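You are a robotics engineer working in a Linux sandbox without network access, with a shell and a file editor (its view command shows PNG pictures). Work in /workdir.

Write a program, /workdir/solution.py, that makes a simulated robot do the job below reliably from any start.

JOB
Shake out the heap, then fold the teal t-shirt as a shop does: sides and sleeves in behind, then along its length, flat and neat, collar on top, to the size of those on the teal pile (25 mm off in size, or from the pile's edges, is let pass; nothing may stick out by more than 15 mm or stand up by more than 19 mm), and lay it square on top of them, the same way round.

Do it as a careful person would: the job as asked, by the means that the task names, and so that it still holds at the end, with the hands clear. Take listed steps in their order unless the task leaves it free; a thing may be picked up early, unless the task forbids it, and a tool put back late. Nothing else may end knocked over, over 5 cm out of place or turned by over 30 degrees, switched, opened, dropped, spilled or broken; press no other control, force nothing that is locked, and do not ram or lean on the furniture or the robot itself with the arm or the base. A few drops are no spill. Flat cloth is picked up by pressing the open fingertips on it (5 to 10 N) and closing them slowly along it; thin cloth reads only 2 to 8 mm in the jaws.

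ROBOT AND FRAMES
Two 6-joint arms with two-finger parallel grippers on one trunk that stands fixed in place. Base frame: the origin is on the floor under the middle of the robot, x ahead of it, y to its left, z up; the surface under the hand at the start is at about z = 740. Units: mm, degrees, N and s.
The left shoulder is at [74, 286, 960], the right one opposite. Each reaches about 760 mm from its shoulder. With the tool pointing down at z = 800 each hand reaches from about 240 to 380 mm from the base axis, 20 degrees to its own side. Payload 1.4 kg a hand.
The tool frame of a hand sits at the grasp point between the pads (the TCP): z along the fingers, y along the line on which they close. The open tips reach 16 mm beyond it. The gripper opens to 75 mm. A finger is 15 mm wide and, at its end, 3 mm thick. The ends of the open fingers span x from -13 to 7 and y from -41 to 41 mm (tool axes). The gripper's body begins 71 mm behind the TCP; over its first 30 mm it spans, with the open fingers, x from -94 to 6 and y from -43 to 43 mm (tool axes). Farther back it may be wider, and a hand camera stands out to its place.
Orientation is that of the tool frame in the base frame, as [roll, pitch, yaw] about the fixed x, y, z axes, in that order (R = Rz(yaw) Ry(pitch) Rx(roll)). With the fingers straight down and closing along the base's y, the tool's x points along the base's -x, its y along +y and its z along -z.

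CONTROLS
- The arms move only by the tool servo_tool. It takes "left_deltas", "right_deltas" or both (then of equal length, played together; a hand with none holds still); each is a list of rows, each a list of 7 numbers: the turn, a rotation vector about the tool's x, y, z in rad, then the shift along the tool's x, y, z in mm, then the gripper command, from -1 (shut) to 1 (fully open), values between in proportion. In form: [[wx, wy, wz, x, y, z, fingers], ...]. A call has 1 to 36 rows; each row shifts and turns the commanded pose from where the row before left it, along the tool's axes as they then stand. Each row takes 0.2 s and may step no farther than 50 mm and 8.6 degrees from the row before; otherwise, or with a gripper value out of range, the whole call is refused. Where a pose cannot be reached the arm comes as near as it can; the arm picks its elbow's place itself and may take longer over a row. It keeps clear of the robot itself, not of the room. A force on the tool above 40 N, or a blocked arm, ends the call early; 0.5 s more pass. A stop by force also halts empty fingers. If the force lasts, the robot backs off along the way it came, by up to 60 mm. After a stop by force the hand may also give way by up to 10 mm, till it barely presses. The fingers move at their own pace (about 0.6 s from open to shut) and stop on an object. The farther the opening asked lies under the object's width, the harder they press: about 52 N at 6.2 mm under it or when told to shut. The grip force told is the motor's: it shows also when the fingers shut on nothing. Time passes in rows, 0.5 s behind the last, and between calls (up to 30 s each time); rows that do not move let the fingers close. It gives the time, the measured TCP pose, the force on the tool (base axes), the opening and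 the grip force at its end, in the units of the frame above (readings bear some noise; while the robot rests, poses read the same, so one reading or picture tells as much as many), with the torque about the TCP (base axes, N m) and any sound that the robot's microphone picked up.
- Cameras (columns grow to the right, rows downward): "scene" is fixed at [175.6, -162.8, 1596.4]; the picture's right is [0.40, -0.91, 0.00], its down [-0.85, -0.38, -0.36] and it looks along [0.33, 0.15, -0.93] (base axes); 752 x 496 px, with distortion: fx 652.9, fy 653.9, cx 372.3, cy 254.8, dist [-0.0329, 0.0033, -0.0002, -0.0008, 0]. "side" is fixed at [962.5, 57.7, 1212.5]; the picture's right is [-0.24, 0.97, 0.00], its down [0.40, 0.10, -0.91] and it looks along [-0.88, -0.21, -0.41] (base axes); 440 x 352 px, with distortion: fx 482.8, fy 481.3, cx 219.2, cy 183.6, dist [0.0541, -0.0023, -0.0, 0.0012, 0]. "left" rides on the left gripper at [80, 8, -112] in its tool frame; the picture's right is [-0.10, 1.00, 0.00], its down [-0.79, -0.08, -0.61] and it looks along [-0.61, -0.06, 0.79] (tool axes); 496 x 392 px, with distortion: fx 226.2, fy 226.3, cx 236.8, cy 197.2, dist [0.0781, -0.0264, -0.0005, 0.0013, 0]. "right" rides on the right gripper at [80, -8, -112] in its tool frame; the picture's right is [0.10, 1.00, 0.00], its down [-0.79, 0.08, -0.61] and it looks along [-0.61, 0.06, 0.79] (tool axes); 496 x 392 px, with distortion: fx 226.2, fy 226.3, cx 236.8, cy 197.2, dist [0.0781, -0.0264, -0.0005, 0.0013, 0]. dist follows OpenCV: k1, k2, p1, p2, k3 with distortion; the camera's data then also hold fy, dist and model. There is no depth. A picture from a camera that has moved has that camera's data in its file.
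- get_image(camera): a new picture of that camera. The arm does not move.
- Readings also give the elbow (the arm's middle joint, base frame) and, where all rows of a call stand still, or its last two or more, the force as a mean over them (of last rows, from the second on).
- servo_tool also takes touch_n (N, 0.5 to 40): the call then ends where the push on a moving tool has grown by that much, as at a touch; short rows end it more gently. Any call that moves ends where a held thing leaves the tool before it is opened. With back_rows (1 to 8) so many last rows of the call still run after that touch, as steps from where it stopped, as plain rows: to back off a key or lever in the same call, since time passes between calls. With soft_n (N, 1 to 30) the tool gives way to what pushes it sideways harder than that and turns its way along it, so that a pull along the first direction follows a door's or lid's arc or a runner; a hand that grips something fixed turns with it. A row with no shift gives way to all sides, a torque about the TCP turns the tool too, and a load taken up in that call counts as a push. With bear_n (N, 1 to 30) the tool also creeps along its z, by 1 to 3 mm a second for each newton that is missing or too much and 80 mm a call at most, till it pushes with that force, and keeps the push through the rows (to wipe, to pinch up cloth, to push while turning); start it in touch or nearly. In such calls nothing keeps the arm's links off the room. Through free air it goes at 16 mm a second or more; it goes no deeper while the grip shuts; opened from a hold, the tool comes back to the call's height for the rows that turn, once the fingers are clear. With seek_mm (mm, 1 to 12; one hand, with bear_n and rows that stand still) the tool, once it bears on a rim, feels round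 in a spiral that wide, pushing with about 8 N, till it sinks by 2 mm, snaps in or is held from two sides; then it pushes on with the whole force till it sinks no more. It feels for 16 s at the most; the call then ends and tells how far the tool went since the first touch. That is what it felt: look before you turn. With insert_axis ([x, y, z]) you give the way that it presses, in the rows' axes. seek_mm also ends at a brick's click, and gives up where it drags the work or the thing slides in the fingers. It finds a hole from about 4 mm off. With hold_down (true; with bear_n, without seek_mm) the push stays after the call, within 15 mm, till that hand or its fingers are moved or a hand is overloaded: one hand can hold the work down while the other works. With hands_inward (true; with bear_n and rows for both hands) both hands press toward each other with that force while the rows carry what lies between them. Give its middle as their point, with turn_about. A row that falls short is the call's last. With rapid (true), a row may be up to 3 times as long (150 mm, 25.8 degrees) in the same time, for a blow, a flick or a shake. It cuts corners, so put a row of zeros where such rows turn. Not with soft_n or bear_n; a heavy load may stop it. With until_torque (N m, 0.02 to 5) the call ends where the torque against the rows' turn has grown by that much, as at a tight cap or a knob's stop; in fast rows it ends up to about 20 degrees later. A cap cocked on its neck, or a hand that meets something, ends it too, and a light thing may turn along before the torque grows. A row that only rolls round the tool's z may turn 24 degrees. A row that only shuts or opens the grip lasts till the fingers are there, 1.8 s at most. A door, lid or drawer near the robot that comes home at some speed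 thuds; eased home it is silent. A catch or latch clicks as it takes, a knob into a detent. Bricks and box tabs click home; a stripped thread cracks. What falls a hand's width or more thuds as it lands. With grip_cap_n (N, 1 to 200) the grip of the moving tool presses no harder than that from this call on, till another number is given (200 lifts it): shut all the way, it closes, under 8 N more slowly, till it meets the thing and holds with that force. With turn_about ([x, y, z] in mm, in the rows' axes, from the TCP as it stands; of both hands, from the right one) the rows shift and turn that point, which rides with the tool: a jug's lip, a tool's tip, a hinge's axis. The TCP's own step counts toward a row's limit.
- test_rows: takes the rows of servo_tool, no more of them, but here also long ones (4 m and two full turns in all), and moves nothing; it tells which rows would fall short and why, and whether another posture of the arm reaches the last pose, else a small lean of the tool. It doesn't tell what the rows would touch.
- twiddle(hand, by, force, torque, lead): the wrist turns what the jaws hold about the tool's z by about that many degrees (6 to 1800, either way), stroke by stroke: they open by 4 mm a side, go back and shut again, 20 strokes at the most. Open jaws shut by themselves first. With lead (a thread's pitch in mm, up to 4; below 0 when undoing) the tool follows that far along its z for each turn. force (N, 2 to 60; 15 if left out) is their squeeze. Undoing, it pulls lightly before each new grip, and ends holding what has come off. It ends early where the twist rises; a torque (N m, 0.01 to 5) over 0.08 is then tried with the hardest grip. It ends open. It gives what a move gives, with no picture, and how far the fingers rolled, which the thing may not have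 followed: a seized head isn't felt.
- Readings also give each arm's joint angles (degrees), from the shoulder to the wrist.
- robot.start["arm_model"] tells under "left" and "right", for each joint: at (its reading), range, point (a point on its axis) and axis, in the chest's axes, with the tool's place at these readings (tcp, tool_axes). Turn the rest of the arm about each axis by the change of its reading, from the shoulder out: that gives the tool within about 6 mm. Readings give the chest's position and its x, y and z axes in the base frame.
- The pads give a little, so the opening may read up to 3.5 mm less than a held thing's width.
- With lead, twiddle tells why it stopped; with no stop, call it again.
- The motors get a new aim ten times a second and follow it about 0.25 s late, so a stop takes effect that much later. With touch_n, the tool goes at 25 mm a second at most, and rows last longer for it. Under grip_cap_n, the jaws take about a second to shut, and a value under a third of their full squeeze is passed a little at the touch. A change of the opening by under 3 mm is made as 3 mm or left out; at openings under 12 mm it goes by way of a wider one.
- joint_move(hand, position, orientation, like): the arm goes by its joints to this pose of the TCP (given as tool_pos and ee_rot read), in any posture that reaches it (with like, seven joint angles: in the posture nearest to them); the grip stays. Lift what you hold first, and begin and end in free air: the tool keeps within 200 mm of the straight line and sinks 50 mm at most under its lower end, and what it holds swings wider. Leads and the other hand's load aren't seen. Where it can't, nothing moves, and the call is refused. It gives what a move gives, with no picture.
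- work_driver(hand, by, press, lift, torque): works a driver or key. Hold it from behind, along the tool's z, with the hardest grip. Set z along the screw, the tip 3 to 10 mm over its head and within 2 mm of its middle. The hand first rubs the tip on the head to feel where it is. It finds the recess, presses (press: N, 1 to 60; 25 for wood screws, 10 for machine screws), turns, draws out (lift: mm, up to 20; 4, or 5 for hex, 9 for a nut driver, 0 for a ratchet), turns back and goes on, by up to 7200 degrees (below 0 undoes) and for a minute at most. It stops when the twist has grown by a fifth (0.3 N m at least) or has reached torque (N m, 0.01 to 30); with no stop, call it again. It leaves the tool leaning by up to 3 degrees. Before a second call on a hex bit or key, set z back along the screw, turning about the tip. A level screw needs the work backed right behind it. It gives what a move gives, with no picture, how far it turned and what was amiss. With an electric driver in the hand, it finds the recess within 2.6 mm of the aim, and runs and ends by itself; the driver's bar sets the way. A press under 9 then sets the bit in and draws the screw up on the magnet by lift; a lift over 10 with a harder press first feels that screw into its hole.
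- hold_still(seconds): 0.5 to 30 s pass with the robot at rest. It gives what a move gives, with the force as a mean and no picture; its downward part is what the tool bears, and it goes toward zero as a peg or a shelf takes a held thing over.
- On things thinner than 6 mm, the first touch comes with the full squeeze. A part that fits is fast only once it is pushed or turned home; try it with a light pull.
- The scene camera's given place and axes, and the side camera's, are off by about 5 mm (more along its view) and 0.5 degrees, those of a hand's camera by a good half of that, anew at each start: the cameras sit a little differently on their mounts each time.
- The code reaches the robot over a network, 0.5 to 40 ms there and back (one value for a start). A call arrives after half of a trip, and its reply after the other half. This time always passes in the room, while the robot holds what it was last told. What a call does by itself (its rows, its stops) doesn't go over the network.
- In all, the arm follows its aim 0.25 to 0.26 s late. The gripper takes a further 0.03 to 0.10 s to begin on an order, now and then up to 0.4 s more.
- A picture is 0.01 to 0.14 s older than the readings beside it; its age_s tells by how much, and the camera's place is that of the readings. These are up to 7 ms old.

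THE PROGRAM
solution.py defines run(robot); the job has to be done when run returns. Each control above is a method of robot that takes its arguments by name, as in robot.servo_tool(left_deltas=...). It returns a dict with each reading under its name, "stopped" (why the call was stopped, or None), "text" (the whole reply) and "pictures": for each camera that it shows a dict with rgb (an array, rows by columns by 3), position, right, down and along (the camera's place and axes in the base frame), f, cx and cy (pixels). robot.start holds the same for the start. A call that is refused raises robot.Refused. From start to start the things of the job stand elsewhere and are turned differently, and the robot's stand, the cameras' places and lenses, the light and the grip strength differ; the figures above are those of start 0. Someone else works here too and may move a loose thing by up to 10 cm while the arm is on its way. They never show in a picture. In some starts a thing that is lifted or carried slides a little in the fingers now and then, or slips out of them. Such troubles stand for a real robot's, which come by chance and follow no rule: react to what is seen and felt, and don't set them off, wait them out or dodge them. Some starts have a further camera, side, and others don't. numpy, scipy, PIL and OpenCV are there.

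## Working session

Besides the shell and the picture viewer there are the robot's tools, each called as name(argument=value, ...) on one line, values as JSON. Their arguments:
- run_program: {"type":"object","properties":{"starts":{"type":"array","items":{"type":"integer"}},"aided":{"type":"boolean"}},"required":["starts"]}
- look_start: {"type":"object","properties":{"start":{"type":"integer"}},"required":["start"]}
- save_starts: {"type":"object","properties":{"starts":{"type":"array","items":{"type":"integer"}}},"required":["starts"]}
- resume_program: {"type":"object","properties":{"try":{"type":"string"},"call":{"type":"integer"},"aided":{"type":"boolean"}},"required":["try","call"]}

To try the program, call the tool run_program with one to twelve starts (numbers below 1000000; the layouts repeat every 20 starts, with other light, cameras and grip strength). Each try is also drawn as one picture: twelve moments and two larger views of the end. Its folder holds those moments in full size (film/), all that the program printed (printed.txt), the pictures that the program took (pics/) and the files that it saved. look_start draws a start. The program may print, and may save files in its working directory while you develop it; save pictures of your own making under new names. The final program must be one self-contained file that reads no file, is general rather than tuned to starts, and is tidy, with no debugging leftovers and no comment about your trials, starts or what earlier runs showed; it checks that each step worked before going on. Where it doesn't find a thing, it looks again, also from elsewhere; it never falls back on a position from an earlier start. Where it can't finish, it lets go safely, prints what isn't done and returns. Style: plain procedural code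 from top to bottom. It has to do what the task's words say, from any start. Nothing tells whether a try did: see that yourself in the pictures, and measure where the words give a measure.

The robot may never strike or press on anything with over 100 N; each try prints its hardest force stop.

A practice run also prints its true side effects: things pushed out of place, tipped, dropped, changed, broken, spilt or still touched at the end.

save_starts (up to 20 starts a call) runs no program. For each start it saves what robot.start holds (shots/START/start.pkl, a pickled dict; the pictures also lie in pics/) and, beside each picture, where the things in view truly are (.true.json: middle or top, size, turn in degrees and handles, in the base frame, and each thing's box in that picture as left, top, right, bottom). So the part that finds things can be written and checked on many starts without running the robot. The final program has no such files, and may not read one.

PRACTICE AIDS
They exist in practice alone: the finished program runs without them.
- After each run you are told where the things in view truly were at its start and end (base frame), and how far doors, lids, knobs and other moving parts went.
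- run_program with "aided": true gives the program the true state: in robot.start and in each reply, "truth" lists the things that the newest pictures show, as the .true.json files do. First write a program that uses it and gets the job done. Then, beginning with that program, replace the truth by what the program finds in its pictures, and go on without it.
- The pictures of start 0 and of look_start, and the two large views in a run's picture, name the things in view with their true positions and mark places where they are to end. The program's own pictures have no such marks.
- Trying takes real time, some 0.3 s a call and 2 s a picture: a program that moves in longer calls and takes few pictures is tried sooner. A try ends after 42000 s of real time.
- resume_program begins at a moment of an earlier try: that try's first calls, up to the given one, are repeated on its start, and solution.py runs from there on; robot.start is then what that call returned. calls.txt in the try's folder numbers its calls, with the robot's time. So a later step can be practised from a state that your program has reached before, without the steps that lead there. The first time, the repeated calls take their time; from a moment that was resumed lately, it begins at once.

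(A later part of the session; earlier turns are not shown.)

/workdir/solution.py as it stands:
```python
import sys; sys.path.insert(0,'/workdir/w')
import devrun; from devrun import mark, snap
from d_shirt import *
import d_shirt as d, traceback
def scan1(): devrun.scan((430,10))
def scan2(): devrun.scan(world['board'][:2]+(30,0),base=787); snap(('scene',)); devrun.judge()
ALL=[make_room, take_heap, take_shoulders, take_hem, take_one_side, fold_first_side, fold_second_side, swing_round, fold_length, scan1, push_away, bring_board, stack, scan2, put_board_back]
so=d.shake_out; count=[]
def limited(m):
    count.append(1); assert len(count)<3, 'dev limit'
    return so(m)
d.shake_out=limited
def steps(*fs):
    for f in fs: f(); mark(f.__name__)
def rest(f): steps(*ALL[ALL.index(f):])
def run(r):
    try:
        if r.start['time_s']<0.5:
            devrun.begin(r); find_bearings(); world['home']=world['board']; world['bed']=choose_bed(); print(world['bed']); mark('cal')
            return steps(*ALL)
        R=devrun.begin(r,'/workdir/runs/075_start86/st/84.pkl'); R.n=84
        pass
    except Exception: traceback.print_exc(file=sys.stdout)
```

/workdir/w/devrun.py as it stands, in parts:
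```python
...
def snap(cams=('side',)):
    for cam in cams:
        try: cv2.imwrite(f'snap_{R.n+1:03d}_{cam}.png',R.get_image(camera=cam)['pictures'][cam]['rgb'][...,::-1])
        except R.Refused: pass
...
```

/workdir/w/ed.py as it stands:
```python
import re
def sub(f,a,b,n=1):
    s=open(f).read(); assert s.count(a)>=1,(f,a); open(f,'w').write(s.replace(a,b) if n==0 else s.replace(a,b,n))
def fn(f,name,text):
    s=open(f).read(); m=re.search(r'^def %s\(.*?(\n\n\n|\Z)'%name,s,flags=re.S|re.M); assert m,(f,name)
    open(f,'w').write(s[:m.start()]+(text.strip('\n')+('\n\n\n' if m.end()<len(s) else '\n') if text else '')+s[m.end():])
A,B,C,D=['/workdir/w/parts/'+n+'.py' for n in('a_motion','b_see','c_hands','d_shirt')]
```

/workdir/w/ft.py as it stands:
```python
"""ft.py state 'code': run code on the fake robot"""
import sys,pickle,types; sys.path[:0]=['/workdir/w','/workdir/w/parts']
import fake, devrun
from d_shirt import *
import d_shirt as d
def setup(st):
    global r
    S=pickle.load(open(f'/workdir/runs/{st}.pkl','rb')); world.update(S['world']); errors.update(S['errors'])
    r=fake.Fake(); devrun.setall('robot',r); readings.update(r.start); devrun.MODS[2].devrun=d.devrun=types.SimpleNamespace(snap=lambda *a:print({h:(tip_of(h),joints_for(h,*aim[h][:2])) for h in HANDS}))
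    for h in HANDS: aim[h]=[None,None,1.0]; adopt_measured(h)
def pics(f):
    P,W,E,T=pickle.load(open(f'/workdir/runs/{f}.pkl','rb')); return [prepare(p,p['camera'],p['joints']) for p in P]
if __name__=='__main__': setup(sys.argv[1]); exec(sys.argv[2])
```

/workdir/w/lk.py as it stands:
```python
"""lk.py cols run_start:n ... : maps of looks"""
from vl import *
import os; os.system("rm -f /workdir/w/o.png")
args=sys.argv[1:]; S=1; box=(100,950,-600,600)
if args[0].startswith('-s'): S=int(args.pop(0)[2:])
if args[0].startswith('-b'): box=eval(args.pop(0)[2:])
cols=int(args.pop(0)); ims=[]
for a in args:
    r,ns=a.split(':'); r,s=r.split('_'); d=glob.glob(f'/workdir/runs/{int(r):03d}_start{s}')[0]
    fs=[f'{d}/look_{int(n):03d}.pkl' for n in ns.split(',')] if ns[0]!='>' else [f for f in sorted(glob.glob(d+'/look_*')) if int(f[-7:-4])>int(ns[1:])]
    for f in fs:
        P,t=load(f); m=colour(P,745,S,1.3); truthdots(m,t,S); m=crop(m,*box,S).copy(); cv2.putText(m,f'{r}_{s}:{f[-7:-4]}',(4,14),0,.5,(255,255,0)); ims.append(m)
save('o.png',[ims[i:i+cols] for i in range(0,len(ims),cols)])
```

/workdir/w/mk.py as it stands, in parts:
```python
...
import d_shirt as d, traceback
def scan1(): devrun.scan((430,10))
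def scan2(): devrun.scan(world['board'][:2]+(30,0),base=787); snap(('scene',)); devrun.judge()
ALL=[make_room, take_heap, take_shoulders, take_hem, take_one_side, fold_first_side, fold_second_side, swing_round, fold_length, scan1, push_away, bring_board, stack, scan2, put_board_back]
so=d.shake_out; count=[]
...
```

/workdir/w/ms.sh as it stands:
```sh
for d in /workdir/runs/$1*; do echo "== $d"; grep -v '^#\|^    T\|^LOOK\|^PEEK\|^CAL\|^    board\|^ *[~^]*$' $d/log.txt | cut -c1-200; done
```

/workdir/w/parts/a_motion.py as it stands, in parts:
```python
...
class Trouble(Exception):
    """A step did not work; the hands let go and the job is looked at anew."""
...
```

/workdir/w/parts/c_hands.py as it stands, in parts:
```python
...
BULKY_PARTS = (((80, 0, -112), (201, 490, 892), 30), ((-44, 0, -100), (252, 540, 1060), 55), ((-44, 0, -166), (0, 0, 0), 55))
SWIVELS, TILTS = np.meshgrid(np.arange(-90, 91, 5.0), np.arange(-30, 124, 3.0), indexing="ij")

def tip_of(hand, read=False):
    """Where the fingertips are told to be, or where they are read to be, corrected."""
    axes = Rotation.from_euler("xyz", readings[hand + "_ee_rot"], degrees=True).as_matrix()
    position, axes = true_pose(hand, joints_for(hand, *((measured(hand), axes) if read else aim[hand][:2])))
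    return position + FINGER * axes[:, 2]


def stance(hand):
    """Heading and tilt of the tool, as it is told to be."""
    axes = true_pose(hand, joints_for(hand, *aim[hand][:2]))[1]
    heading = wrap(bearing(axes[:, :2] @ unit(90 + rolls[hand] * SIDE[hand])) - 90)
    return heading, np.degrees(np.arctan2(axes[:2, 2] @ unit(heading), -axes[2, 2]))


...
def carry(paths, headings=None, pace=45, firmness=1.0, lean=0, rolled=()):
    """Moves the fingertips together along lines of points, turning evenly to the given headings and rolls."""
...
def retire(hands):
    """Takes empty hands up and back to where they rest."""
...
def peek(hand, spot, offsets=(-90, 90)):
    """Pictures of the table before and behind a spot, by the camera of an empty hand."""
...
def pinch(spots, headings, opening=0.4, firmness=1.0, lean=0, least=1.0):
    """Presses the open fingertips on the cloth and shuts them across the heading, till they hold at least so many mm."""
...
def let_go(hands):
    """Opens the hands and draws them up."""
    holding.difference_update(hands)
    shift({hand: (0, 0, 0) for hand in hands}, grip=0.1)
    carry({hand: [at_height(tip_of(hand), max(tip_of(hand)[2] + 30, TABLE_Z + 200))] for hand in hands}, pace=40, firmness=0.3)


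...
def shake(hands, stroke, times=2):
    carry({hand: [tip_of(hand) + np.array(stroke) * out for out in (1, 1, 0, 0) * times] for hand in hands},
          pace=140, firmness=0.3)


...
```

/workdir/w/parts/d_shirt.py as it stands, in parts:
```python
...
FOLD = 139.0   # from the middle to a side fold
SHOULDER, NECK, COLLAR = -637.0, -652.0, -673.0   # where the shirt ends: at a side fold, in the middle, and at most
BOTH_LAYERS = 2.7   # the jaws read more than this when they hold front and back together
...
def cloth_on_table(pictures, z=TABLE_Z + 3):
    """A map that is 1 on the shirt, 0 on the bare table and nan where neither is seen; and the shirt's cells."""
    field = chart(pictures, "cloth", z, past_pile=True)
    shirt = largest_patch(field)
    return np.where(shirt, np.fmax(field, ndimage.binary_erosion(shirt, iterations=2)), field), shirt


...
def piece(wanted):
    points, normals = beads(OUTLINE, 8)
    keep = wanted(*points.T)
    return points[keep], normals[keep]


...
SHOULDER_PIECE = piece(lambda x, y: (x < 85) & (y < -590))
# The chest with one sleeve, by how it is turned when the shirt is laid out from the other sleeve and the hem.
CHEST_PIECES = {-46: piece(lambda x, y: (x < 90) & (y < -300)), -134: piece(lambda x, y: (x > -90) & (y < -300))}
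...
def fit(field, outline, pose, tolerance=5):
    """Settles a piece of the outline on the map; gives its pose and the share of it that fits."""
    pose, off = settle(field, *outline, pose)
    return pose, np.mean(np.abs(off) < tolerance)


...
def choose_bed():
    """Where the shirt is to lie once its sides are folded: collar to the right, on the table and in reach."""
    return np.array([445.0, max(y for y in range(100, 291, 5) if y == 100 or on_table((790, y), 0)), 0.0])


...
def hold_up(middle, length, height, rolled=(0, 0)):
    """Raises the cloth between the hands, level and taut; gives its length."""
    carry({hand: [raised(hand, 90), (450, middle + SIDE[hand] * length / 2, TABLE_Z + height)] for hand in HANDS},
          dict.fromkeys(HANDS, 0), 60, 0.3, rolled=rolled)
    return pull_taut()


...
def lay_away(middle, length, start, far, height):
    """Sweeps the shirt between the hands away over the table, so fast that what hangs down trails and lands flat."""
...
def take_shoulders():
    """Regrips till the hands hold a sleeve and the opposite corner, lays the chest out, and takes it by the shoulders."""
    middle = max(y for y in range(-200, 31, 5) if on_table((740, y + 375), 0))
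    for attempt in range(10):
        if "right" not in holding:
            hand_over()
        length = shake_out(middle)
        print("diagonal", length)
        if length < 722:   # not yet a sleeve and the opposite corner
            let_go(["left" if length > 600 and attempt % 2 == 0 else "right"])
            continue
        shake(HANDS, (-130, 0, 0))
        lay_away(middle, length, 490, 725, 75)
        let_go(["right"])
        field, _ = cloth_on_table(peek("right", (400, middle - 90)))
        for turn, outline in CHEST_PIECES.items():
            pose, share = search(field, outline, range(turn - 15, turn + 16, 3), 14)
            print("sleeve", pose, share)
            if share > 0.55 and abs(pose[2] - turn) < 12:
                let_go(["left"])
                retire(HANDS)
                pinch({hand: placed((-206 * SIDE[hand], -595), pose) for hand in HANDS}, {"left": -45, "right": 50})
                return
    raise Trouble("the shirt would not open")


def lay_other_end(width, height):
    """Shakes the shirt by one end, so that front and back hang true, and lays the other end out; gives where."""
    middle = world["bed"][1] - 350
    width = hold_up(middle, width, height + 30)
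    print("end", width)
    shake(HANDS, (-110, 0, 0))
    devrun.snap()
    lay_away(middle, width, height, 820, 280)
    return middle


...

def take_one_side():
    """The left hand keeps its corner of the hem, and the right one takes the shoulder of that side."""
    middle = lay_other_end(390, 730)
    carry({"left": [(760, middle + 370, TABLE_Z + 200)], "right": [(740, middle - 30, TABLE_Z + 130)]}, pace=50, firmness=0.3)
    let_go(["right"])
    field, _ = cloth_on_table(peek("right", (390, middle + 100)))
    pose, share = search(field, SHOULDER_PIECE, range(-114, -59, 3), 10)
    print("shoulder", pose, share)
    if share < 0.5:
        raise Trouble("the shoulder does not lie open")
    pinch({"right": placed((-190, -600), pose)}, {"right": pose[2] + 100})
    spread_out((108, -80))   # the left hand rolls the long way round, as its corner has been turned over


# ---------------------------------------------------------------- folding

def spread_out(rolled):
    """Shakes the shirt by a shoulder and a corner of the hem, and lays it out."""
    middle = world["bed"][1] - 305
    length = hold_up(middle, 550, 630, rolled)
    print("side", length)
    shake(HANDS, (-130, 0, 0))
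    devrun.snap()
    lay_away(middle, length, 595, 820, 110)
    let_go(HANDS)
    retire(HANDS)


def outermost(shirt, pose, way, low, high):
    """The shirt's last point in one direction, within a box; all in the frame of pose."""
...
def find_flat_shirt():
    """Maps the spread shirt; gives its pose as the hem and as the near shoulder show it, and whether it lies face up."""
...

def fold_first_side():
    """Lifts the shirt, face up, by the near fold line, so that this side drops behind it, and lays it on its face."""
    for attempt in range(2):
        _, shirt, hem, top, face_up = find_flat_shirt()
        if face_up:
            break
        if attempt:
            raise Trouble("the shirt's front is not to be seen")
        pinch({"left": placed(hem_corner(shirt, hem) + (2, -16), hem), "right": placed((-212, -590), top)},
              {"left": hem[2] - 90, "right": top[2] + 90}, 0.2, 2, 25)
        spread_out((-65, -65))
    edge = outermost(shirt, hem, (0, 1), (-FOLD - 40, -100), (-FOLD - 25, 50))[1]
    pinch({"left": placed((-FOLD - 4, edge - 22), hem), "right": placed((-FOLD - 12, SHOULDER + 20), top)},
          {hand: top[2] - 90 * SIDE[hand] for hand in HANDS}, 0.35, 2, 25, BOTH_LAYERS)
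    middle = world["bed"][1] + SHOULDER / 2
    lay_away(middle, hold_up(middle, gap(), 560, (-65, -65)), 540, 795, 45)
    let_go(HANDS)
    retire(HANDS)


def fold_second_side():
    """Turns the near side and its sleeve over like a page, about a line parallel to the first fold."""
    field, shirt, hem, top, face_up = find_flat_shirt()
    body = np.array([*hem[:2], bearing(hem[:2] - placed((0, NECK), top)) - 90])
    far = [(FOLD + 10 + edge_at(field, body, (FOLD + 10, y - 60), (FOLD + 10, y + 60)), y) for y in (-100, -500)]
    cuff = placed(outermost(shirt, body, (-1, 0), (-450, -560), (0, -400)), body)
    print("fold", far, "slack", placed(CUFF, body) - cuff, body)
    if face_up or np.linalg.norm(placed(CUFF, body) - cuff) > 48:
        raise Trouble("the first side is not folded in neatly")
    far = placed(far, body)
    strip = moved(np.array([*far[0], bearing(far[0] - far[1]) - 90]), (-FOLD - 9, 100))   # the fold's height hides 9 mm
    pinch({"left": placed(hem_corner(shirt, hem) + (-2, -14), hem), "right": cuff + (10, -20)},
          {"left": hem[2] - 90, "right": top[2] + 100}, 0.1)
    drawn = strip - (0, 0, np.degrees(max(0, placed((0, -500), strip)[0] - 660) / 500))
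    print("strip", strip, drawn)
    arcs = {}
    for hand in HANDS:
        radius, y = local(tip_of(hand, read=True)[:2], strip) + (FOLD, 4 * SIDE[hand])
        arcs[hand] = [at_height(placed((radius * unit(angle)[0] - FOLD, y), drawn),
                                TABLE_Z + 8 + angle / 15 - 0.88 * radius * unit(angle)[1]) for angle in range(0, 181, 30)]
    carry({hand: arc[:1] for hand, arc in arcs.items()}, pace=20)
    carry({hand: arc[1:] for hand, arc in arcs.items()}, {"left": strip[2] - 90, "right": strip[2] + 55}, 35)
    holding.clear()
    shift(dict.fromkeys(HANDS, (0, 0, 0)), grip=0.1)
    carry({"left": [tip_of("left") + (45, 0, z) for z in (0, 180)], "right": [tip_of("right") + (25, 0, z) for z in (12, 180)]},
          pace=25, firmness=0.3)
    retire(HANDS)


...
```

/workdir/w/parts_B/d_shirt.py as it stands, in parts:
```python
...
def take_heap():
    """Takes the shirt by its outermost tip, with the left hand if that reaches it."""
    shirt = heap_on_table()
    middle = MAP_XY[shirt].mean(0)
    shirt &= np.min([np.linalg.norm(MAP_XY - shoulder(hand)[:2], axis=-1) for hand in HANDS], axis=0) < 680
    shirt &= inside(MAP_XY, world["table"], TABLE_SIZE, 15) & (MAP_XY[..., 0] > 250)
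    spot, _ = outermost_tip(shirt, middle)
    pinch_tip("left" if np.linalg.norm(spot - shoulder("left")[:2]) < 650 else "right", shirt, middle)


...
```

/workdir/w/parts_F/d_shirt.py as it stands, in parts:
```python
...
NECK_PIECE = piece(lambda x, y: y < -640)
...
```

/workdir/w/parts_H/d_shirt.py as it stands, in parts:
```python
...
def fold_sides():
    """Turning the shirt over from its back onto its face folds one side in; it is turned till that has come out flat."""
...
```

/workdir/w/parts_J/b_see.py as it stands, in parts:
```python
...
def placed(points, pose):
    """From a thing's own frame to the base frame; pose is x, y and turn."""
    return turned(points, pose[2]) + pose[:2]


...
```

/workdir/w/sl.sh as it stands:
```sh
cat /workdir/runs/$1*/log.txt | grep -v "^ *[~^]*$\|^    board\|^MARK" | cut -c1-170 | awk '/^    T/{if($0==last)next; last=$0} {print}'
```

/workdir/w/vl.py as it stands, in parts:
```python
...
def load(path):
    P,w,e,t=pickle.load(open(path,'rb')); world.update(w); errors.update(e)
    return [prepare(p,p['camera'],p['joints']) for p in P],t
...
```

```bash
cd /workdir/w; cp -r parts parts_K; python3 - <<'E'
from ed import *
sub(C,"np.arange(-30, 124, 3.0)","np.arange(-51, 124, 3.0)")
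sub(D,'''peek("right", (400, middle - 90))''','''peek("right", (410, middle - 130))''')
sub(D,'''                pinch({hand: placed((-206 * SIDE[hand], -595), pose) for hand in HANDS}, {"left": -45, "right": 50})
''','''                neck, _ = fit(field, NECK_PIECE, pose)
                print("neck", neck, _, placed((FOLD, SHOULDER), neck) - placed((FOLD, SHOULDER), pose))
                pinch({"left": placed((-206, -595), pose), "right": placed((FOLD + 8, SHOULDER + 17), neck)},
                      {"left": max(turn, -108), "right": turn + 154}, 0.35, 2)
''')
sub(D,'''# The chest with one''','''NECK_PIECE = piece(lambda x, y: (x > -120) & (y < -610))
# The chest with one''')
fn(D,'lay_other_end',''); fn(D,'take_hem','')
fn(D,'take_one_side','''
def take_one_side():
    """Shakes the shirt by its shoulders, so that front and back hang true, and takes the hem below the right hand."""
    middle = world["bed"][1] - 230
    width = hold_up(middle, 320, 690, (-70, -55))
    print("shoulders", width)
    shake(HANDS, (-110, 0, 0))
    devrun.snap()
    lay_away(middle, width, 660, 820, 220)
    carry({"left": [(780, middle + 40, TABLE_Z + 90)], "right": [(780, middle - 300, TABLE_Z + 150)]}, pace=50, firmness=0.3)
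    let_go(["left"])
    devrun.snap()
    _, shirt = cloth_on_table(peek("left", (390, middle - 90)))
    corner = outermost(shirt, np.zeros(3), (-1, -1), (200, middle - 330), (560, middle))
    y = min(corner[1] + 88, middle - width / 2 + 50)
    edge = outermost(shirt, np.zeros(3), (-1, 0), (200, y - 8), (560, y + 8))
    print("corner", corner, edge, middle - width / 2)
    pinch({"left": edge + (22, 0)}, {"left": -12}, 0.35, 2, least=BOTH_LAYERS)
    spread_out((-65, 108))   # the right hand rolls the long way round, as the shirt has turned over since it took hold
''')
fn(D,'spread_out','''
def spread_out(rolled):
    """Lifts the shirt by the two ends of a side's fold line, so that this side drops, and lays it out with that on top."""
    middle = world["bed"][1] + SHOULDER / 2
    length = hold_up(middle, 570, 580, rolled)
    print("side", length)
    shake(HANDS, (-110, 0, 0))
    devrun.snap()
    lay_away(middle, length, 540, 795, 45)
    devrun.snap()
    let_go(HANDS)
    retire(HANDS)
''')
fn(D,'fold_first_side','''
def fold_first_side():
    """Sees to it that the shirt lies on its face, with the far side folded in; gives what is seen of it."""
    field, shirt, hem, top, face_up = find_flat_shirt()
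    if face_up:
        edge = outermost(shirt, hem, (0, 1), (-FOLD - 40, -100), (-FOLD - 25, 50))[1]
        pinch({"left": placed((-FOLD - 4, edge - 22), hem), "right": placed((-FOLD - 12, SHOULDER + 20), top)},
              {hand: top[2] - 90 * SIDE[hand] for hand in HANDS}, 0.35, 2, 25, BOTH_LAYERS)
        spread_out((-65, -65))
        field, shirt, hem, top, face_up = find_flat_shirt()
    if face_up:
        raise Trouble("the shirt does not lie on its face")
    return field, shirt, hem, top
''')
sub(D,'''def fold_second_side():''','''def fold_second_side(field, shirt, hem, top):''')
sub(D,'''    field, shirt, hem, top, face_up = find_flat_shirt()
    body =''','''    body =''')
sub(D,"if face_up or np.linalg","if np.linalg")
sub('mk.py',"take_hem, take_one_side, fold_first_side, fold_second_side,","take_one_side, fold_sides,")
sub('mk.py',"def scan1()","def fold_sides(): fold_second_side(*fold_first_side())\ndef scan1()")
E
cat > /tmp/t4.py <<'E'
d.devrun.keep=lambda *a:0; d.devrun.snap=lambda *a:print('   ',*[(tip_of(h),np.array(stance(h))) for h in HANDS])
pi=d.pinch
def pin(*a,**k): pi(*a,**k); print('pinch'); d.devrun.snap()
d.pinch=pin; se=d.search
for f in '073_start81/look_162 073_start81/look_207 066_start40/look_076 074_start97/look_076 076_start115/look_077 076_start102/look_075 072_start92/look_087'.split():
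    print('=====',f)
    W,E=pickle.load(open(f'runs/{f}.pkl','rb'))[1:3]; world.update(W); errors.update(E); holding.clear(); holding.update(HANDS); world['bed']=choose_bed(); m=world['bed'][1]-230
    d.look=d.peek=lambda *a:pics(f); d.pull_taut=lambda:gap(); d.shake_out=lambda m:hold_up(m,630,550)*0+731; la=lay_away; d.lay_away=lambda m,l,*a:la(m,min(l,615),*a)
    take_shoulders()
    d.pull_taut=lambda:gap()+35; om=d.outermost; d.outermost=lambda s,p,w,lo,hi:np.array([380,m-230 if w[1] else lo[1]+8])
    if '76' not in f[:4]: take_one_side()
    d.outermost=om
E
cd ..; python3 w/ft.py 069_start46/st/94 "$(cat /tmp/t4.py)" 2>&1 | grep -v "^lay 290\|^diag\|^lay 725" | sed 's/array//g' | cut -c1-200 | tail -100; python3 w/mk.py 075_start86 84 'pass'
```

```text
===== 073_start81/look_162
sleeve [936.4 226.7 -37.8] 0.33663366336633666
sleeve [ 929.8 -296.8 -128. ] 0.8811881188118812
neck [ 939.7 -281.9 -126.7] 0.8695652173913043 [3.9 2. ]
pinch
    (([579.6, 232.8, 720.2]), ([-113.,  -33.])) (([349.3, -34. , 721.6]), ([20., -0.]))
shoulders 354.99999999999983
    (([ 450.,  220., 1430.]), ([ 0., 93.])) (([ 450., -100., 1430.]), ([10., 96.]))
lay 820 220 354.99999999999983
    (([780., 100., 940.]), ([-5., 75.])) (([ 780., -240.,  890.]), ([10., 69.]))
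corner [ 380. -170.] [380. -82.] -117.49999999999991
pinch
    (([397.3, -76.7, 722.2]), ([-12.,  21.])) (([ 780., -240.,  890.]), ([10., 69.]))
side 604.9999999999995
    (([ 450. ,  256.5, 1320. ]), ([-5., 66.])) (([ 450. , -313.5, 1320. ]), ([ 0., 60.]))
lay 795 45 604.9999999999995
    (([795., 282., 785.]), ([10., 69.])) (([ 795., -339.,  785.]), ([ 0., 48.]))
===== 073_start81/look_207
sleeve [907.2 170.7 -47.2] 0.8712871287128713
neck [905.3 170.5 -46.8] 0.9565217391304348 [ 1.8 -2.8]
pinch
    (([325.9, -75.7, 719.6]), ([-46.,  12.])) (([ 542.8, -359.9,  714.7]), ([108., -12.]))
shoulders 355.0000000000004
    (([ 450.,  220., 1430.]), ([-5., 90.])) (([ 450., -100., 1430.]), ([10., 96.]))
lay 820 220 355.0000000000004
    (([780., 100., 940.]), ([-5., 75.])) (([ 780., -240.,  890.]), ([10., 69.]))
corner [ 380. -170.] [380. -82.] -117.5000000000002
pinch
    (([397.3, -76.7, 722.2]), ([-12.,  21.])) (([ 780., -240.,  890.]), ([10., 69.]))
side 605.0000000000001
    (([ 450. ,  256.5, 1320. ]), ([-5., 66.])) (([ 450. , -313.5, 1320. ]), ([ 0., 60.]))
lay 795 45 605.0000000000001
    (([795., 282., 785.]), ([10., 69.])) (([ 795., -339.,  785.]), ([ 0., 48.]))
===== 066_start40/look_076
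sleeve [975.3 138.5 -43.4] 0.9801980198019802
neck [951.2 144.1 -42. ] 0.8260869565217391 [-10.7  -2.4]
pinch
    (([ 411.5, -145.4,  718.6]), ([-46.,  30.])) (([ 635.9, -413. ,  717.4]), ([108., -45.]))
shoulders 355.0000000000008
    (([ 450.,  165., 1430.]), ([-5., 93.])) (([ 450., -155., 1430.]), ([-5., 96.]))
lay 820 220 355.0000000000008
    (([780.,  45., 940.]), ([-15.,  78.])) (([ 780., -295.,  890.]), ([ 5., 72.]))
corner [ 380. -225.] [ 380. -137.] -172.5000000000004
pinch
    (([ 396.9, -130.5,  719.8]), ([-12.,  30.])) (([ 780., -295.,  890.]), ([ 5., 72.]))
side 605.0000000000002
    (([ 450. ,  201.5, 1320. ]), ([-5., 69.])) (([ 450. , -368.5, 1320. ]), ([-5., 63.]))
lay 795 45 605.0000000000002
    (([795., 227., 785.]), ([ 0., 69.])) (([ 795., -394.,  785.]), ([-5., 57.]))
===== 074_start97/look_076
sleeve [947.2 203.5 -45.6] 0.9801980198019802
neck [945.2 192.9 -46.6] 0.8260869565217391 [-11.7  -4.1]
pinch
    (([371.8, -58.4, 717.7]), ([-46.,  12.])) (([ 585.4, -338.9,  716.9]), ([108., -21.]))
shoulders 355.0000000000009
    (([ 450.,  220., 1430.]), ([-5., 90.])) (([ 450., -100., 1430.]), ([10., 96.]))
lay 820 220 355.0000000000009
    (([780., 100., 940.]), ([ 0., 75.])) (([ 780., -240.,  890.]), ([10., 69.]))
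corner [ 380. -170.] [380. -82.] -117.50000000000045
pinch
    (([395.4, -74.6, 716.9]), ([-12.,  18.])) (([ 780., -240.,  890.]), ([10., 69.]))
side 605.0000000000006
    (([ 450. ,  256.5, 1320. ]), ([ 0., 69.])) (([ 450. , -313.5, 1320. ]), ([ 0., 60.]))
lay 795 45 605.0000000000006
    (([795., 282., 785.]), ([ 5., 60.])) (([ 795., -339.,  785.]), ([-5., 48.]))
===== 076_start115/look_077
sleeve [921.7 277.2 -43.1] 0.8415841584158416
neck [917.3 264.1 -43.9] 0.8260869565217391 [-12.   -8.5]
pinch
    (([358.8, -10.2, 720.1]), ([-46.,   6.])) (([ 579.7, -285. ,  711.6]), ([108., -21.]))
===== 076_start102/look_075
sleeve [900.3 192.4 -45.3] 0.9207920792079208
neck [911.  177.4 -46.8] 0.9565217391304348 [-3.8 -5.3]
pinch
    (([327.2, -72.2, 718.5]), ([-46.,   9.])) (([ 547. , -352.5,  712.7]), ([108.,  -9.]))
===== 072_start92/look_087
sleeve [1010.6  267.1  -51.1] 0.9801980198019802
neck [992.7 283.  -49. ] 0.8260869565217391 [0.9 1.4]
pinch
    (([410.9,  59. , 720.2]), ([-46.,   3.])) (([ 611.1, -235.5,  718.9]), ([123., -42.]))
shoulders 355.0000000000018
    (([ 450.,  220., 1430.]), ([-5., 90.])) (([ 450., -100., 1430.]), ([-5., 99.]))
lay 815 220 355.0000000000018
    (([780., 100., 940.]), ([ 0., 72.])) (([ 780., -240.,  890.]), ([20., 75.]))
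corner [ 380. -170.] [380. -82.] -117.50000000000091
pinch
    (([394.3, -73.5, 714.9]), ([-12.,  18.])) (([ 780., -240.,  890.]), ([20., 75.]))
side 605.0000000000013
    (([ 450. ,  256.5, 1320. ]), ([ 0., 66.])) (([ 450. , -313.5, 1320. ]), ([ 0., 60.]))
lay 795 45 605.0000000000013
    (([795., 282., 785.]), ([ 0., 54.])) (([ 795., -339.,  785.]), ([ 0., 63.]))
```

run_program(starts=[124,130], aided=true)

```text
start 124: the program ran to its end; ended at 132 s after 97 calls; force stops 0; side effects: shirt board was pushed out of place; shop shirt is still touched; picture: runs/077_start124/film.png
truly, at the start (base frame, mm): teal t-shirt middle [514.0, -155.0, 784.0], its own corners (two of the hem, then the upper outer ends) [[525.0, -61.0, 744.0], [530.0, -169.0, 742.0], [407.0, -51.0, 752.0], [586.0, -99.0, 741.0]], the middle of its top edge [461.0, -256.0, 745.0], 12% lying open; smoked cupboard door middle [33.0, 481.0, 1228.0], turned to 0.0 degrees (shut 0.0, open 110.0)
truly, at the end (base frame, mm): teal t-shirt middle [667.0, -56.0, 760.0], its own corners (two of the hem, then the upper outer ends) [[464.0, 229.0, 742.0], [356.0, -169.0, 742.0], [821.0, -217.0, 747.0], [824.0, 120.0, 767.0]], the middle of its top edge [749.0, -182.0, 812.0], 54% lying open
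truly, parts that move: smoked cupboard door turns from 0 (shut) to 110 (open) degrees: 0 at the start, 0 to 0 on the way, 0 at the end

start 130: the program ran to its end; ended at 384 s after 300 calls; force stops 0; side effects: shirt board was pushed out of place; picture: runs/077_start130/film.png
truly, at the start (base frame, mm): teal t-shirt middle [538.0, 20.0, 784.0], its own corners (two of the hem, then the upper outer ends) [[517.0, 112.0, 744.0], [558.0, 12.0, 742.0], [403.0, 83.0, 752.0], [588.0, 97.0, 741.0]], the middle of its top edge [521.0, -93.0, 745.0], 12% lying open; folded teal t-shirt middle [494.0, -395.0, 777.0], turned -74.0 degrees; folded teal t-shirt middle [502.0, -399.0, 758.0], turned -77.0 degrees; shirt board middle [503.0, -397.0, 744.0], turned -75.0 degrees
truly, at the end (base frame, mm): teal t-shirt middle [764.0, 22.0, 753.0], its own corners (two of the hem, then the upper outer ends) [[874.0, 7.0, 756.0], [869.0, -70.0, 746.0], [830.0, 95.0, 764.0], [806.0, 41.0, 758.0]], the middle of its top edge [946.0, -2.0, 742.0], 29% lying open; folded teal t-shirt middle [385.0, 32.0, 777.0], turned -91.0 degrees; folded teal t-shirt middle [392.0, 26.0, 758.0], turned -93.0 degrees; shirt board middle [394.0, 28.0, 744.0], turned -92.0 degrees
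truly, parts that move: smoked cupboard door turns from 0 (shut) to 110 (open) degrees: 0 at the start, 0 to 0 on the way, 0 at the end
```

```bash
cd /workdir; sh w/ms.sh 077; python3 w/lk.py -s1 4 '077_124:>60' '077_130:>70' 2>&1 | tail -3
```

```text
== /workdir/runs/077_start124
[445. 235.   0.]
MARK cal 22 11:20:33
room [ 309.6 -656.5    0. ] 574.5575496361614
board [ 344.3 -599.3   -4.9] goal [ 309.6 -656.5    0. ]
MARK make_room 34 11:21:04
MARK take_heap 46 11:22:12
diagonal 761.5638760132025
lay 290 490 761.5638760132025
lay 725 75 761.5638760132025
sleeve [883.8 109.8 -44.2] 0.5544554455445545
neck [883.6 109.4 -44.1] 0.8695652173913043 [ 1.1 -1.2]
MARK take_shoulders 84 11:36:06
shoulders 395.69093476714437
lay 290 660 395.69093476714437
lay 820 220 395.69093476714437
   !! left hand out of reach, approached as far as the arm can: row 5 (row 5: the arm would meet the other arm; short by 84.0 mm and 10.0 degrees)
Traceback (most recent call last):
  File "solution.py", line 21, in run
    return steps(*ALL)
  File "solution.py", line 15, in steps
    for f in fs: f(); mark(f.__name__)
  File "/workdir/w/parts/d_shirt.py", line 240, in take_one_side
    _, shirt = cloth_on_table(peek("left", (390, middle - 90)))
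  File "/workdir/w/devrun.py", line 25, in peek
    P=peek0(*a,**k)
  File "/workdir/w/parts/c_hands.py", line 121, in peek
    sweep({hand: [joints[np.unravel_index(cost.argmin(), cost.shape)]]}, grip=-1, rest=1)
  File "/workdir/w/parts/a_motion.py", line 176, in sweep
    play({hand: path + path[-1:] * rest for hand, path in poses.items()}, grip)
  File "/workdir/w/parts/a_motion.py", line 155, in play
    raise Trouble(reply["stopped"] or "an arm fell short of its aim")
a_motion.Trouble: an arm fell short of its aim
== /workdir/runs/077_start130
[445. 290.   0.]
MARK cal 22 11:20:37
room [ 459.2 -605.1    0. ] 613.6370272958119
board [ 502.  -397.4   14.7] goal [ 459.2 -605.1    0. ]
MARK make_room 34 11:21:14
MARK take_heap 46 11:24:05
diagonal 748.0646889709234
lay 290 490 748.0646889709234
lay 725 75 748.0646889709234
sleeve [863.8 278.  -42.9] 0.5544554455445545
neck [862.5 278.8 -42.5] 0.7608695652173914 [ 2.7 -1.5]
MARK take_shoulders 84 11:37:53
shoulders 386.5916442444669
lay 290 660 386.5916442444669
lay 820 220 386.5916442444669
corner [ 356.5 -157.5] [353.9 -83.2] -133.29582212223346
side 597.2483493690587
lay 290 540 597.2483493690587
lay 795 45 597.2483493690587
MARK take_one_side 116 11:49:58
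inspect [670.4 280.7   0.4] 1.0 [641.6 276.3   5.2] 0.8888888888888888
print 0.0
fold [(162.0, -100), (131.0, -500)] slack [-13.5 -10.4] [670.4 280.7   2.6]
strip [692.  292.8  -1.8] [692.  292.8  -3.7]
MARK fold_sides 132 11:52:13
widths [263.0, 260.0, 277.0]
swing [814.7 229.2 -49.3]
MARK swing_round 147 11:54:18
end [792.3 275.1 -43.4] 0.7764705882352941
end [761.7 274.  -34.7] 0.6623376623376623
lane 129.5 {'left': -648.0, 'right': -638.5} [825.9 240.  -48.6] [772.5 265.4 -39.7] 260.5
stroke -435.0 [711.3 191.8 -39.7] [761.2  98.1 -94. ]
hem [769.9 142.1 -84.6] 0.6753246753246753 -87.16553191390587
stroke -125.0 [571.9 133.5 -87.2]
MARK fold_length 191 12:02:14
MARK scan1 204 12:02:31
packet [326.  126.2  -0.3] (364.3627028694615, 282.5) [315.5 369.9] -3.8140748342903543
packet [337.9  11.5  -0.8] (365.76607854542743, 284.0) [311.1 370.8] -3.8140748342903543
grips {'left': array([ 35.1, 111.1, 740.3]), 'right': array([  32.7, -113.9,  740.8])}
MARK push_away 250 12:07:39
packet [604.   34.6  -5.4] (362.9193696625095, 273.5) [313.7 367.1] -3.052882514792428
board [ 462.4 -587.     0. ] goal [388.   30.6  -0. ]
board [ 448.3 -343.4   -1.8] goal [388.   30.6  -0. ]
board [415.  -97.6  -3.4] goal [388.   30.6  -0. ]
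MARK bring_board 293 12:10:02
Traceback (most recent call last):
  File "solution.py", line 21, in run
    return steps(*ALL)
  File "solution.py", line 15, in steps
    for f in fs: f(); mark(f.__name__)
  File "/workdir/w/parts/d_shirt.py", line 513, in stack
    packet, (_, width), skew = find_packet(pictures)
  File "/workdir/w/parts/d_shirt.py", line 443, in find_packet
    left, right = (edge_at(field, pose, (x + 35, 0), (x - 35, 0)) for x in (75, -75))
  File "/workdir/w/parts/d_shirt.py", line 443, in <genexpr>
    left, right = (edge_at(field, pose, (x + 35, 0), (x - 35, 0)) for x in (75, -75))
  File "/workdir/w/parts/d_shirt.py", line 83, in edge_at
    raise Trouble("an edge of the shirt is not where it should be")
a_motion.Trouble: an edge of the shirt is not where it should be
```

View /workdir/w/o.png

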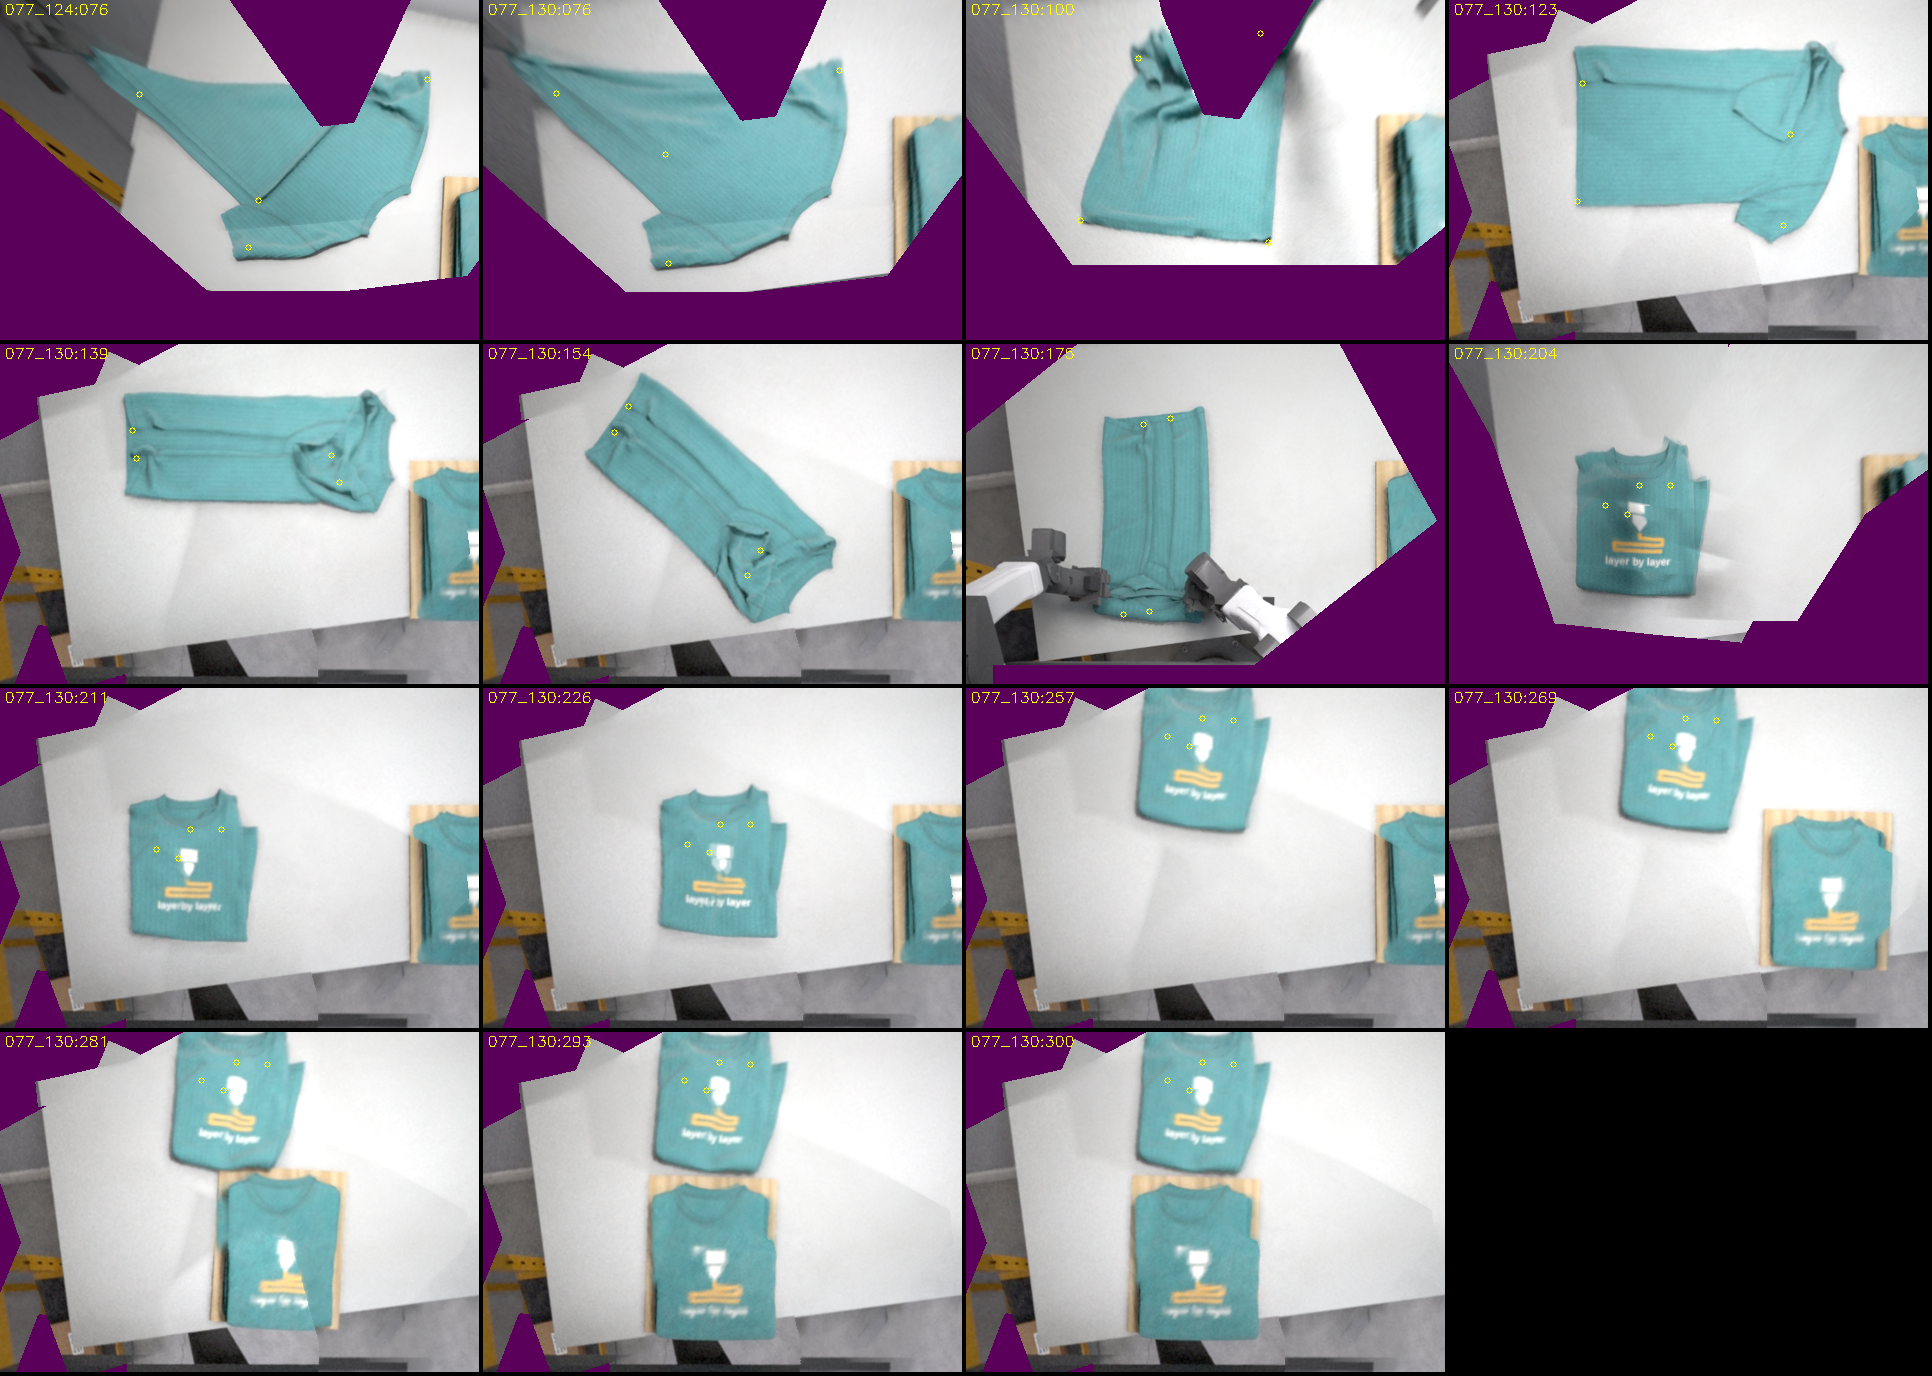

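```bash
cd /workdir; python3 w/lk.py -s3 -b230,900,-450,320 2 '077_130:123,139,154,175' 2>&1 | tail -3; cd w; python3 hm.py 77_130:204; cd ..; ls runs/077*/snap* | head -40; sh w/sl.sh 077_start130 | sed -n '/^#84/,/^#133/p' | cut -c1-150
```

```text
runs/077_start124/snap_090_side.png
runs/077_start124/snap_096_side.png
runs/077_start130/snap_090_side.png
runs/077_start130/snap_096_side.png
runs/077_start130/snap_110_side.png
runs/077_start130/snap_113_side.png
runs/077_start130/snap_166_side.png
runs/077_start130/snap_167_scene.png
runs/077_start130/snap_169_side.png
runs/077_start130/snap_170_scene.png
runs/077_start130/snap_172_side.png
runs/077_start130/snap_173_scene.png
runs/077_start130/snap_177_side.png
runs/077_start130/snap_178_scene.png
runs/077_start130/snap_180_side.png
runs/077_start130/snap_181_scene.png
runs/077_start130/snap_183_side.png
runs/077_start130/snap_184_scene.png
runs/077_start130/snap_187_side.png
runs/077_start130/snap_188_scene.png
runs/077_start130/snap_231_side.png
runs/077_start130/snap_232_scene.png
runs/077_start130/snap_234_side.png
runs/077_start130/snap_235_scene.png
runs/077_start130/snap_238_side.png
runs/077_start130/snap_239_scene.png
runs/077_start130/snap_241_side.png
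runs/077_start130/snap_242_scene.png
runs/077_start130/snap_245_side.png
runs/077_start130/snap_246_scene.png
runs/077_start130/snap_248_side.png
runs/077_start130/snap_249_scene.png
#84 130r 119.5s 1  |l 311,-20,760 e9,-4,22 F2,-1,9 w2.9 |r 556,-280,752 e16,-4,25 F-0,-0,6 w3.6
    T [[698, 440, 742], [562, 141, 741], [760, -309, 746], [290, 129, 741]] neck [439, -198, 753] open 0.71 top 768.0
#85 90r 123.0s 14R  |l 429,212,1433 e-2,-5,-7 F0,-1,3 w2.9 |r 448,-104,1414 e4,-0,-9 F-2,-2,-6 w3.6
    T [[501, 284, 839], [512, -92, 833], [470, -146, 1229], [441, 257, 1288]] neck [417, 10, 1371] open 0.1 top 1444.0
#86 13r 123.7s 1  |l 436,233,1430 e4,-7,-11 F2,-2,2 w2.9 |r 451,-120,1414 e8,6,-9 F0,1,2 w3.6
#87 13r 124.4s 1  |l 438,246,1432 e6,-13,-9 F-1,-3,-2 w2.9 |r 450,-132,1411 e7,12,-11 F2,5,4 w3.6
#88 16r 125.2s 1  |l 438,254,1431 e6,-18,-10 F2,-4,4 w2.9 |r 450,-136,1409 e7,20,-13 F1,4,1 w3.6
shoulders 386.5916442444669
#89 45r 127.4s 8R  |l 441,254,1431 e9,-17,-10 F0,-2,-2 w2.9 |r 451,-137,1406 e9,19,-17 F2,4,-1 w3.6
    T [[468, 274, 831], [386, -73, 831], [568, -126, 1239], [450, 297, 1283]] neck [430, 15, 1405] open 0.13 top 1437.0
lay 290 660 386.5916442444669
lay 820 220 386.5916442444669
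#91 37r 129.3s 5  |l 271,245,1408 e1,-10,-3 F-0,-3,3 w2.9 |r 288,-132,1391 e4,12,-3 F0,2,2 w3.6
    T [[306, 257, 808], [276, -135, 796], [339, -150, 1199], [289, 291, 1263]] neck [264, 12, 1384] open 0.11 top 1419.0
#92 54r 132.2s 11R  |l 801,243,976 e-1,-16,3 F-8,-1,-0 w2.7 |r 807,-136,952 e-6,13,-3 F-9,-1,1 w3.6
    T [[365, 302, 742], [344, -158, 742], [861, -132, 759], [787, 285, 825]] neck [783, 14, 948] open 0.62 top 980.0
#93 37r 133.9s 5  |l 760,97,849 e-0,0,7 F1,-0,-0 w2.7 |r 769,-244,875 e-2,3,-14 F6,1,-2 w3.6
    T [[395, 313, 745], [344, -158, 742], [867, -137, 741], [804, 175, 763]] neck [746, -117, 829] open 0.59 top 897.0
#94 22r 134.8s 1  |l 760,97,849 e-0,0,7 F-1,0,-0 w41.6
#95 19r 135.9s 3  |l 763,97,948 e2,1,-4 F6,-3,-0 w41.6
    T [[399, 313, 746], [344, -158, 742], [867, -137, 741], [804, 168, 766]] neck [743, -127, 819] open 0.59 top 897.0
#97 40r 138.5s 10R  |l 134,-31,1020 e-2,-3,1 F0,-3,2 w0.0
#99 23r 139.8s 4R  |l 334,-39,1031 e0,1,4 F-2,4,-2 w0.0
PEEK 100
corner [ 356.5 -157.5] [353.9 -83.2] -133.29582212223346
#101 25r 141.3s 4R  |l 371,-96,833 e0,-5,9 F-0,-1,1 w50.5
#102 14r 142.2s 2  |l 372,-93,781 e1,-3,9 F1,-2,-0 w50.5
#103 20r 143.3s 3  |l 371,-92,764 e6,-10,27 F0,-2,10 w50.5
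#104 13r 144.0s 1  |l 371,-92,764 e4,-7,21 F-2,1,6 w50.5
#105 86r 149.5s 1  |l 373,-91,764 e6,-6,20 F-3,3,6 w3.6
#106 39r 152.8s 12R  |l 435,246,1333 e-1,-6,-3 F-2,0,-5 w3.6 |r 441,-311,1316 e3,2,-7 F1,2,1 w3.6
    T [[480, 277, 941], [448, 249, 1249], [382, -233, 1133], [461, -260, 836]] neck [464, -363, 1201] open 0.1 top 1330.0
#107 7r 153.5s 1  |l 440,258,1327 e3,-15,-9 F-0,-2,-1 w3.6 |r 436,-324,1322 e-2,10,-1 F1,2,-0 w3.6
#108 6r 154.2s 1  |l 440,266,1328 e4,-20,-8 F0,-4,2 w3.6 |r 435,-329,1321 e-3,16,-2 F-0,5,-4 w3.6
side 597.2483493690587
#109 24r 156.4s 8R  |l 446,264,1321 e10,-21,-16 F0,-4,-3 w3.6 |r 436,-333,1314 e-2,13,-9 F-0,2,-1 w3.6
    T [[426, 269, 938], [451, 264, 1234], [384, -245, 1139], [380, -243, 844]] neck [446, -379, 1190] open 0.12 top 1319.0
lay 290 540 597.2483493690587
lay 795 45 597.2483493690587
#111 16r 158.0s 5  |l 278,257,1295 e3,-14,-1 F0,-1,-0 w3.6 |r 280,-326,1287 e-1,6,2 F-0,2,1 w3.6
    T [[297, 272, 906], [292, 264, 1210], [206, -252, 1113], [289, -263, 798]] neck [284, -374, 1163] open 0.11 top 1294.0
#112 34r 161.1s 11R  |l 781,257,805 e2,-17,5 F0,-1,-1 w3.6 |r 785,-329,793 e-1,10,3 F0,1,0 w3.4
    T [[448, 278, 742], [743, 266, 749], [618, -255, 755], [386, -238, 741]] neck [701, -375, 742] open 0.72 top 798.0
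#114 10r 162.1s 1  |l 782,269,804 e2,-6,4 F3,0,-0 w41.6 |r 785,-336,792 e-1,3,3 F-2,0,-0 w41.4
#115 12r 163.6s 4  |l 780,272,942 e1,-2,-12 F-2,-1,-1 w41.6 |r 785,-337,927 e-0,2,-17 F-2,1,-1 w41.4
#116 3r 166.4s 11R  |l 339,262,1115 e4,0,4 F2,-0,2 w41.6 |r 336,-300,1113 e-1,0,2 F0,0,-1 w41.4
    T [[448, 278, 742], [742, 266, 746], [615, -254, 753], [387, -238, 741]] neck [701, -373, 742] open 0.75 top 798.0
#117 2r 168.8s 9R  |l 466,167,1036 e-5,-2,3 F-5,-0,-2 w0.0 |r 354,-114,1104 e2,1,4 F1,0,1 w0.0
#120 3r 172.4s 15R  |l 371,85,1202 e1,-5,-3 F0,1,-1 w0.0 |r 444,-521,1091 e-1,-1,3 F-2,0,1 w0.0
#123 2r 174.6s 8R  |l 336,260,1112 e2,-1,1 F2,-0,2 w0.0 |r 339,-300,1114 e2,0,2 F1,0,2 w0.0
LOOK 123
inspect [670.4 280.7   0.4] 1.0 [641.6 276.3   5.2] 0.8888888888888888
print 0.0
fold [(162.0, -100), (131.0, -500)] slack [-13.5 -10.4] [670.4 280.7   2.6]
#124 2r 177.2s 8R  |l 449,257,832 e7,-3,7 F-1,1,0 w41.4 |r 360,-228,826 e2,1,5 F0,0,0 w40.9
#125 2r 178.1s 2  |l 446,257,780 e5,-3,7 F-0,0,2 w41.4 |r 361,-228,775 e3,2,6 F0,0,1 w40.9
#126 8r 179.2s 3  |l 445,260,758 e12,-3,14 F0,-1,8 w41.4 |r 363,-229,754 e9,2,13 F-1,2,8 w40.9
#127 11r 180.1s 1  |l 454,260,759 e21,-3,15 F2,-2,6 w2.5 |r 370,-228,755 e16,3,13 F-0,0,7 w2.3
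strip [692.  292.8  -1.8] [692.  292.8  -3.7]
#128 14r 181.0s 2  |l 456,268,769 e2,-4,5 F-1,-1,-1 w2.5 |r 357,-224,758 e4,-3,-1 F0,-0,-1 w2.3
    T [[454, 286, 750], [735, 268, 746], [607, -250, 753], [377, -237, 741]] neck [691, -370, 742] open 0.74 top 795.0
#129 47r 185.3s 18  |l 644,267,777 e-1,-2,7 F-6,-1,1 w2.3 |r 680,-248,781 e1,2,11 F2,-0,1 w2.3
    T [[640, 268, 752], [735, 268, 746], [606, -249, 753], [673, -235, 761]] neck [688, -370, 742] open 0.5 top 811.0
#130 17r 186.6s 1  |l 647,268,778 e1,-2,8 F-4,-1,2 w41.2 |r 680,-248,778 e1,1,8 F-2,-0,-0 w41.2
#131 21r 189.3s 10R  |l 687,268,938 e0,-3,-11 F5,1,0 w41.2 |r 700,-251,936 e0,-1,-10 F-5,1,-1 w41.2
#132 2r 191.2s 7R  |l 336,261,1114 e1,-0,3 F2,1,3 w41.2 |r 337,-300,1116 e-0,0,4 F1,0,3 w41.2
    T [[664, 258, 758], [735, 268, 746], [606, -249, 753], [673, -230, 751]] neck [688, -370, 742] open 0.5 top 806.0
#133 2r 193.6s 9R  |l 468,169,1036 e-2,-0,2 F-5,-1,-2 w0.0 |r 353,-115,1104 e1,0,5 F-0,0,1 w0.0
```

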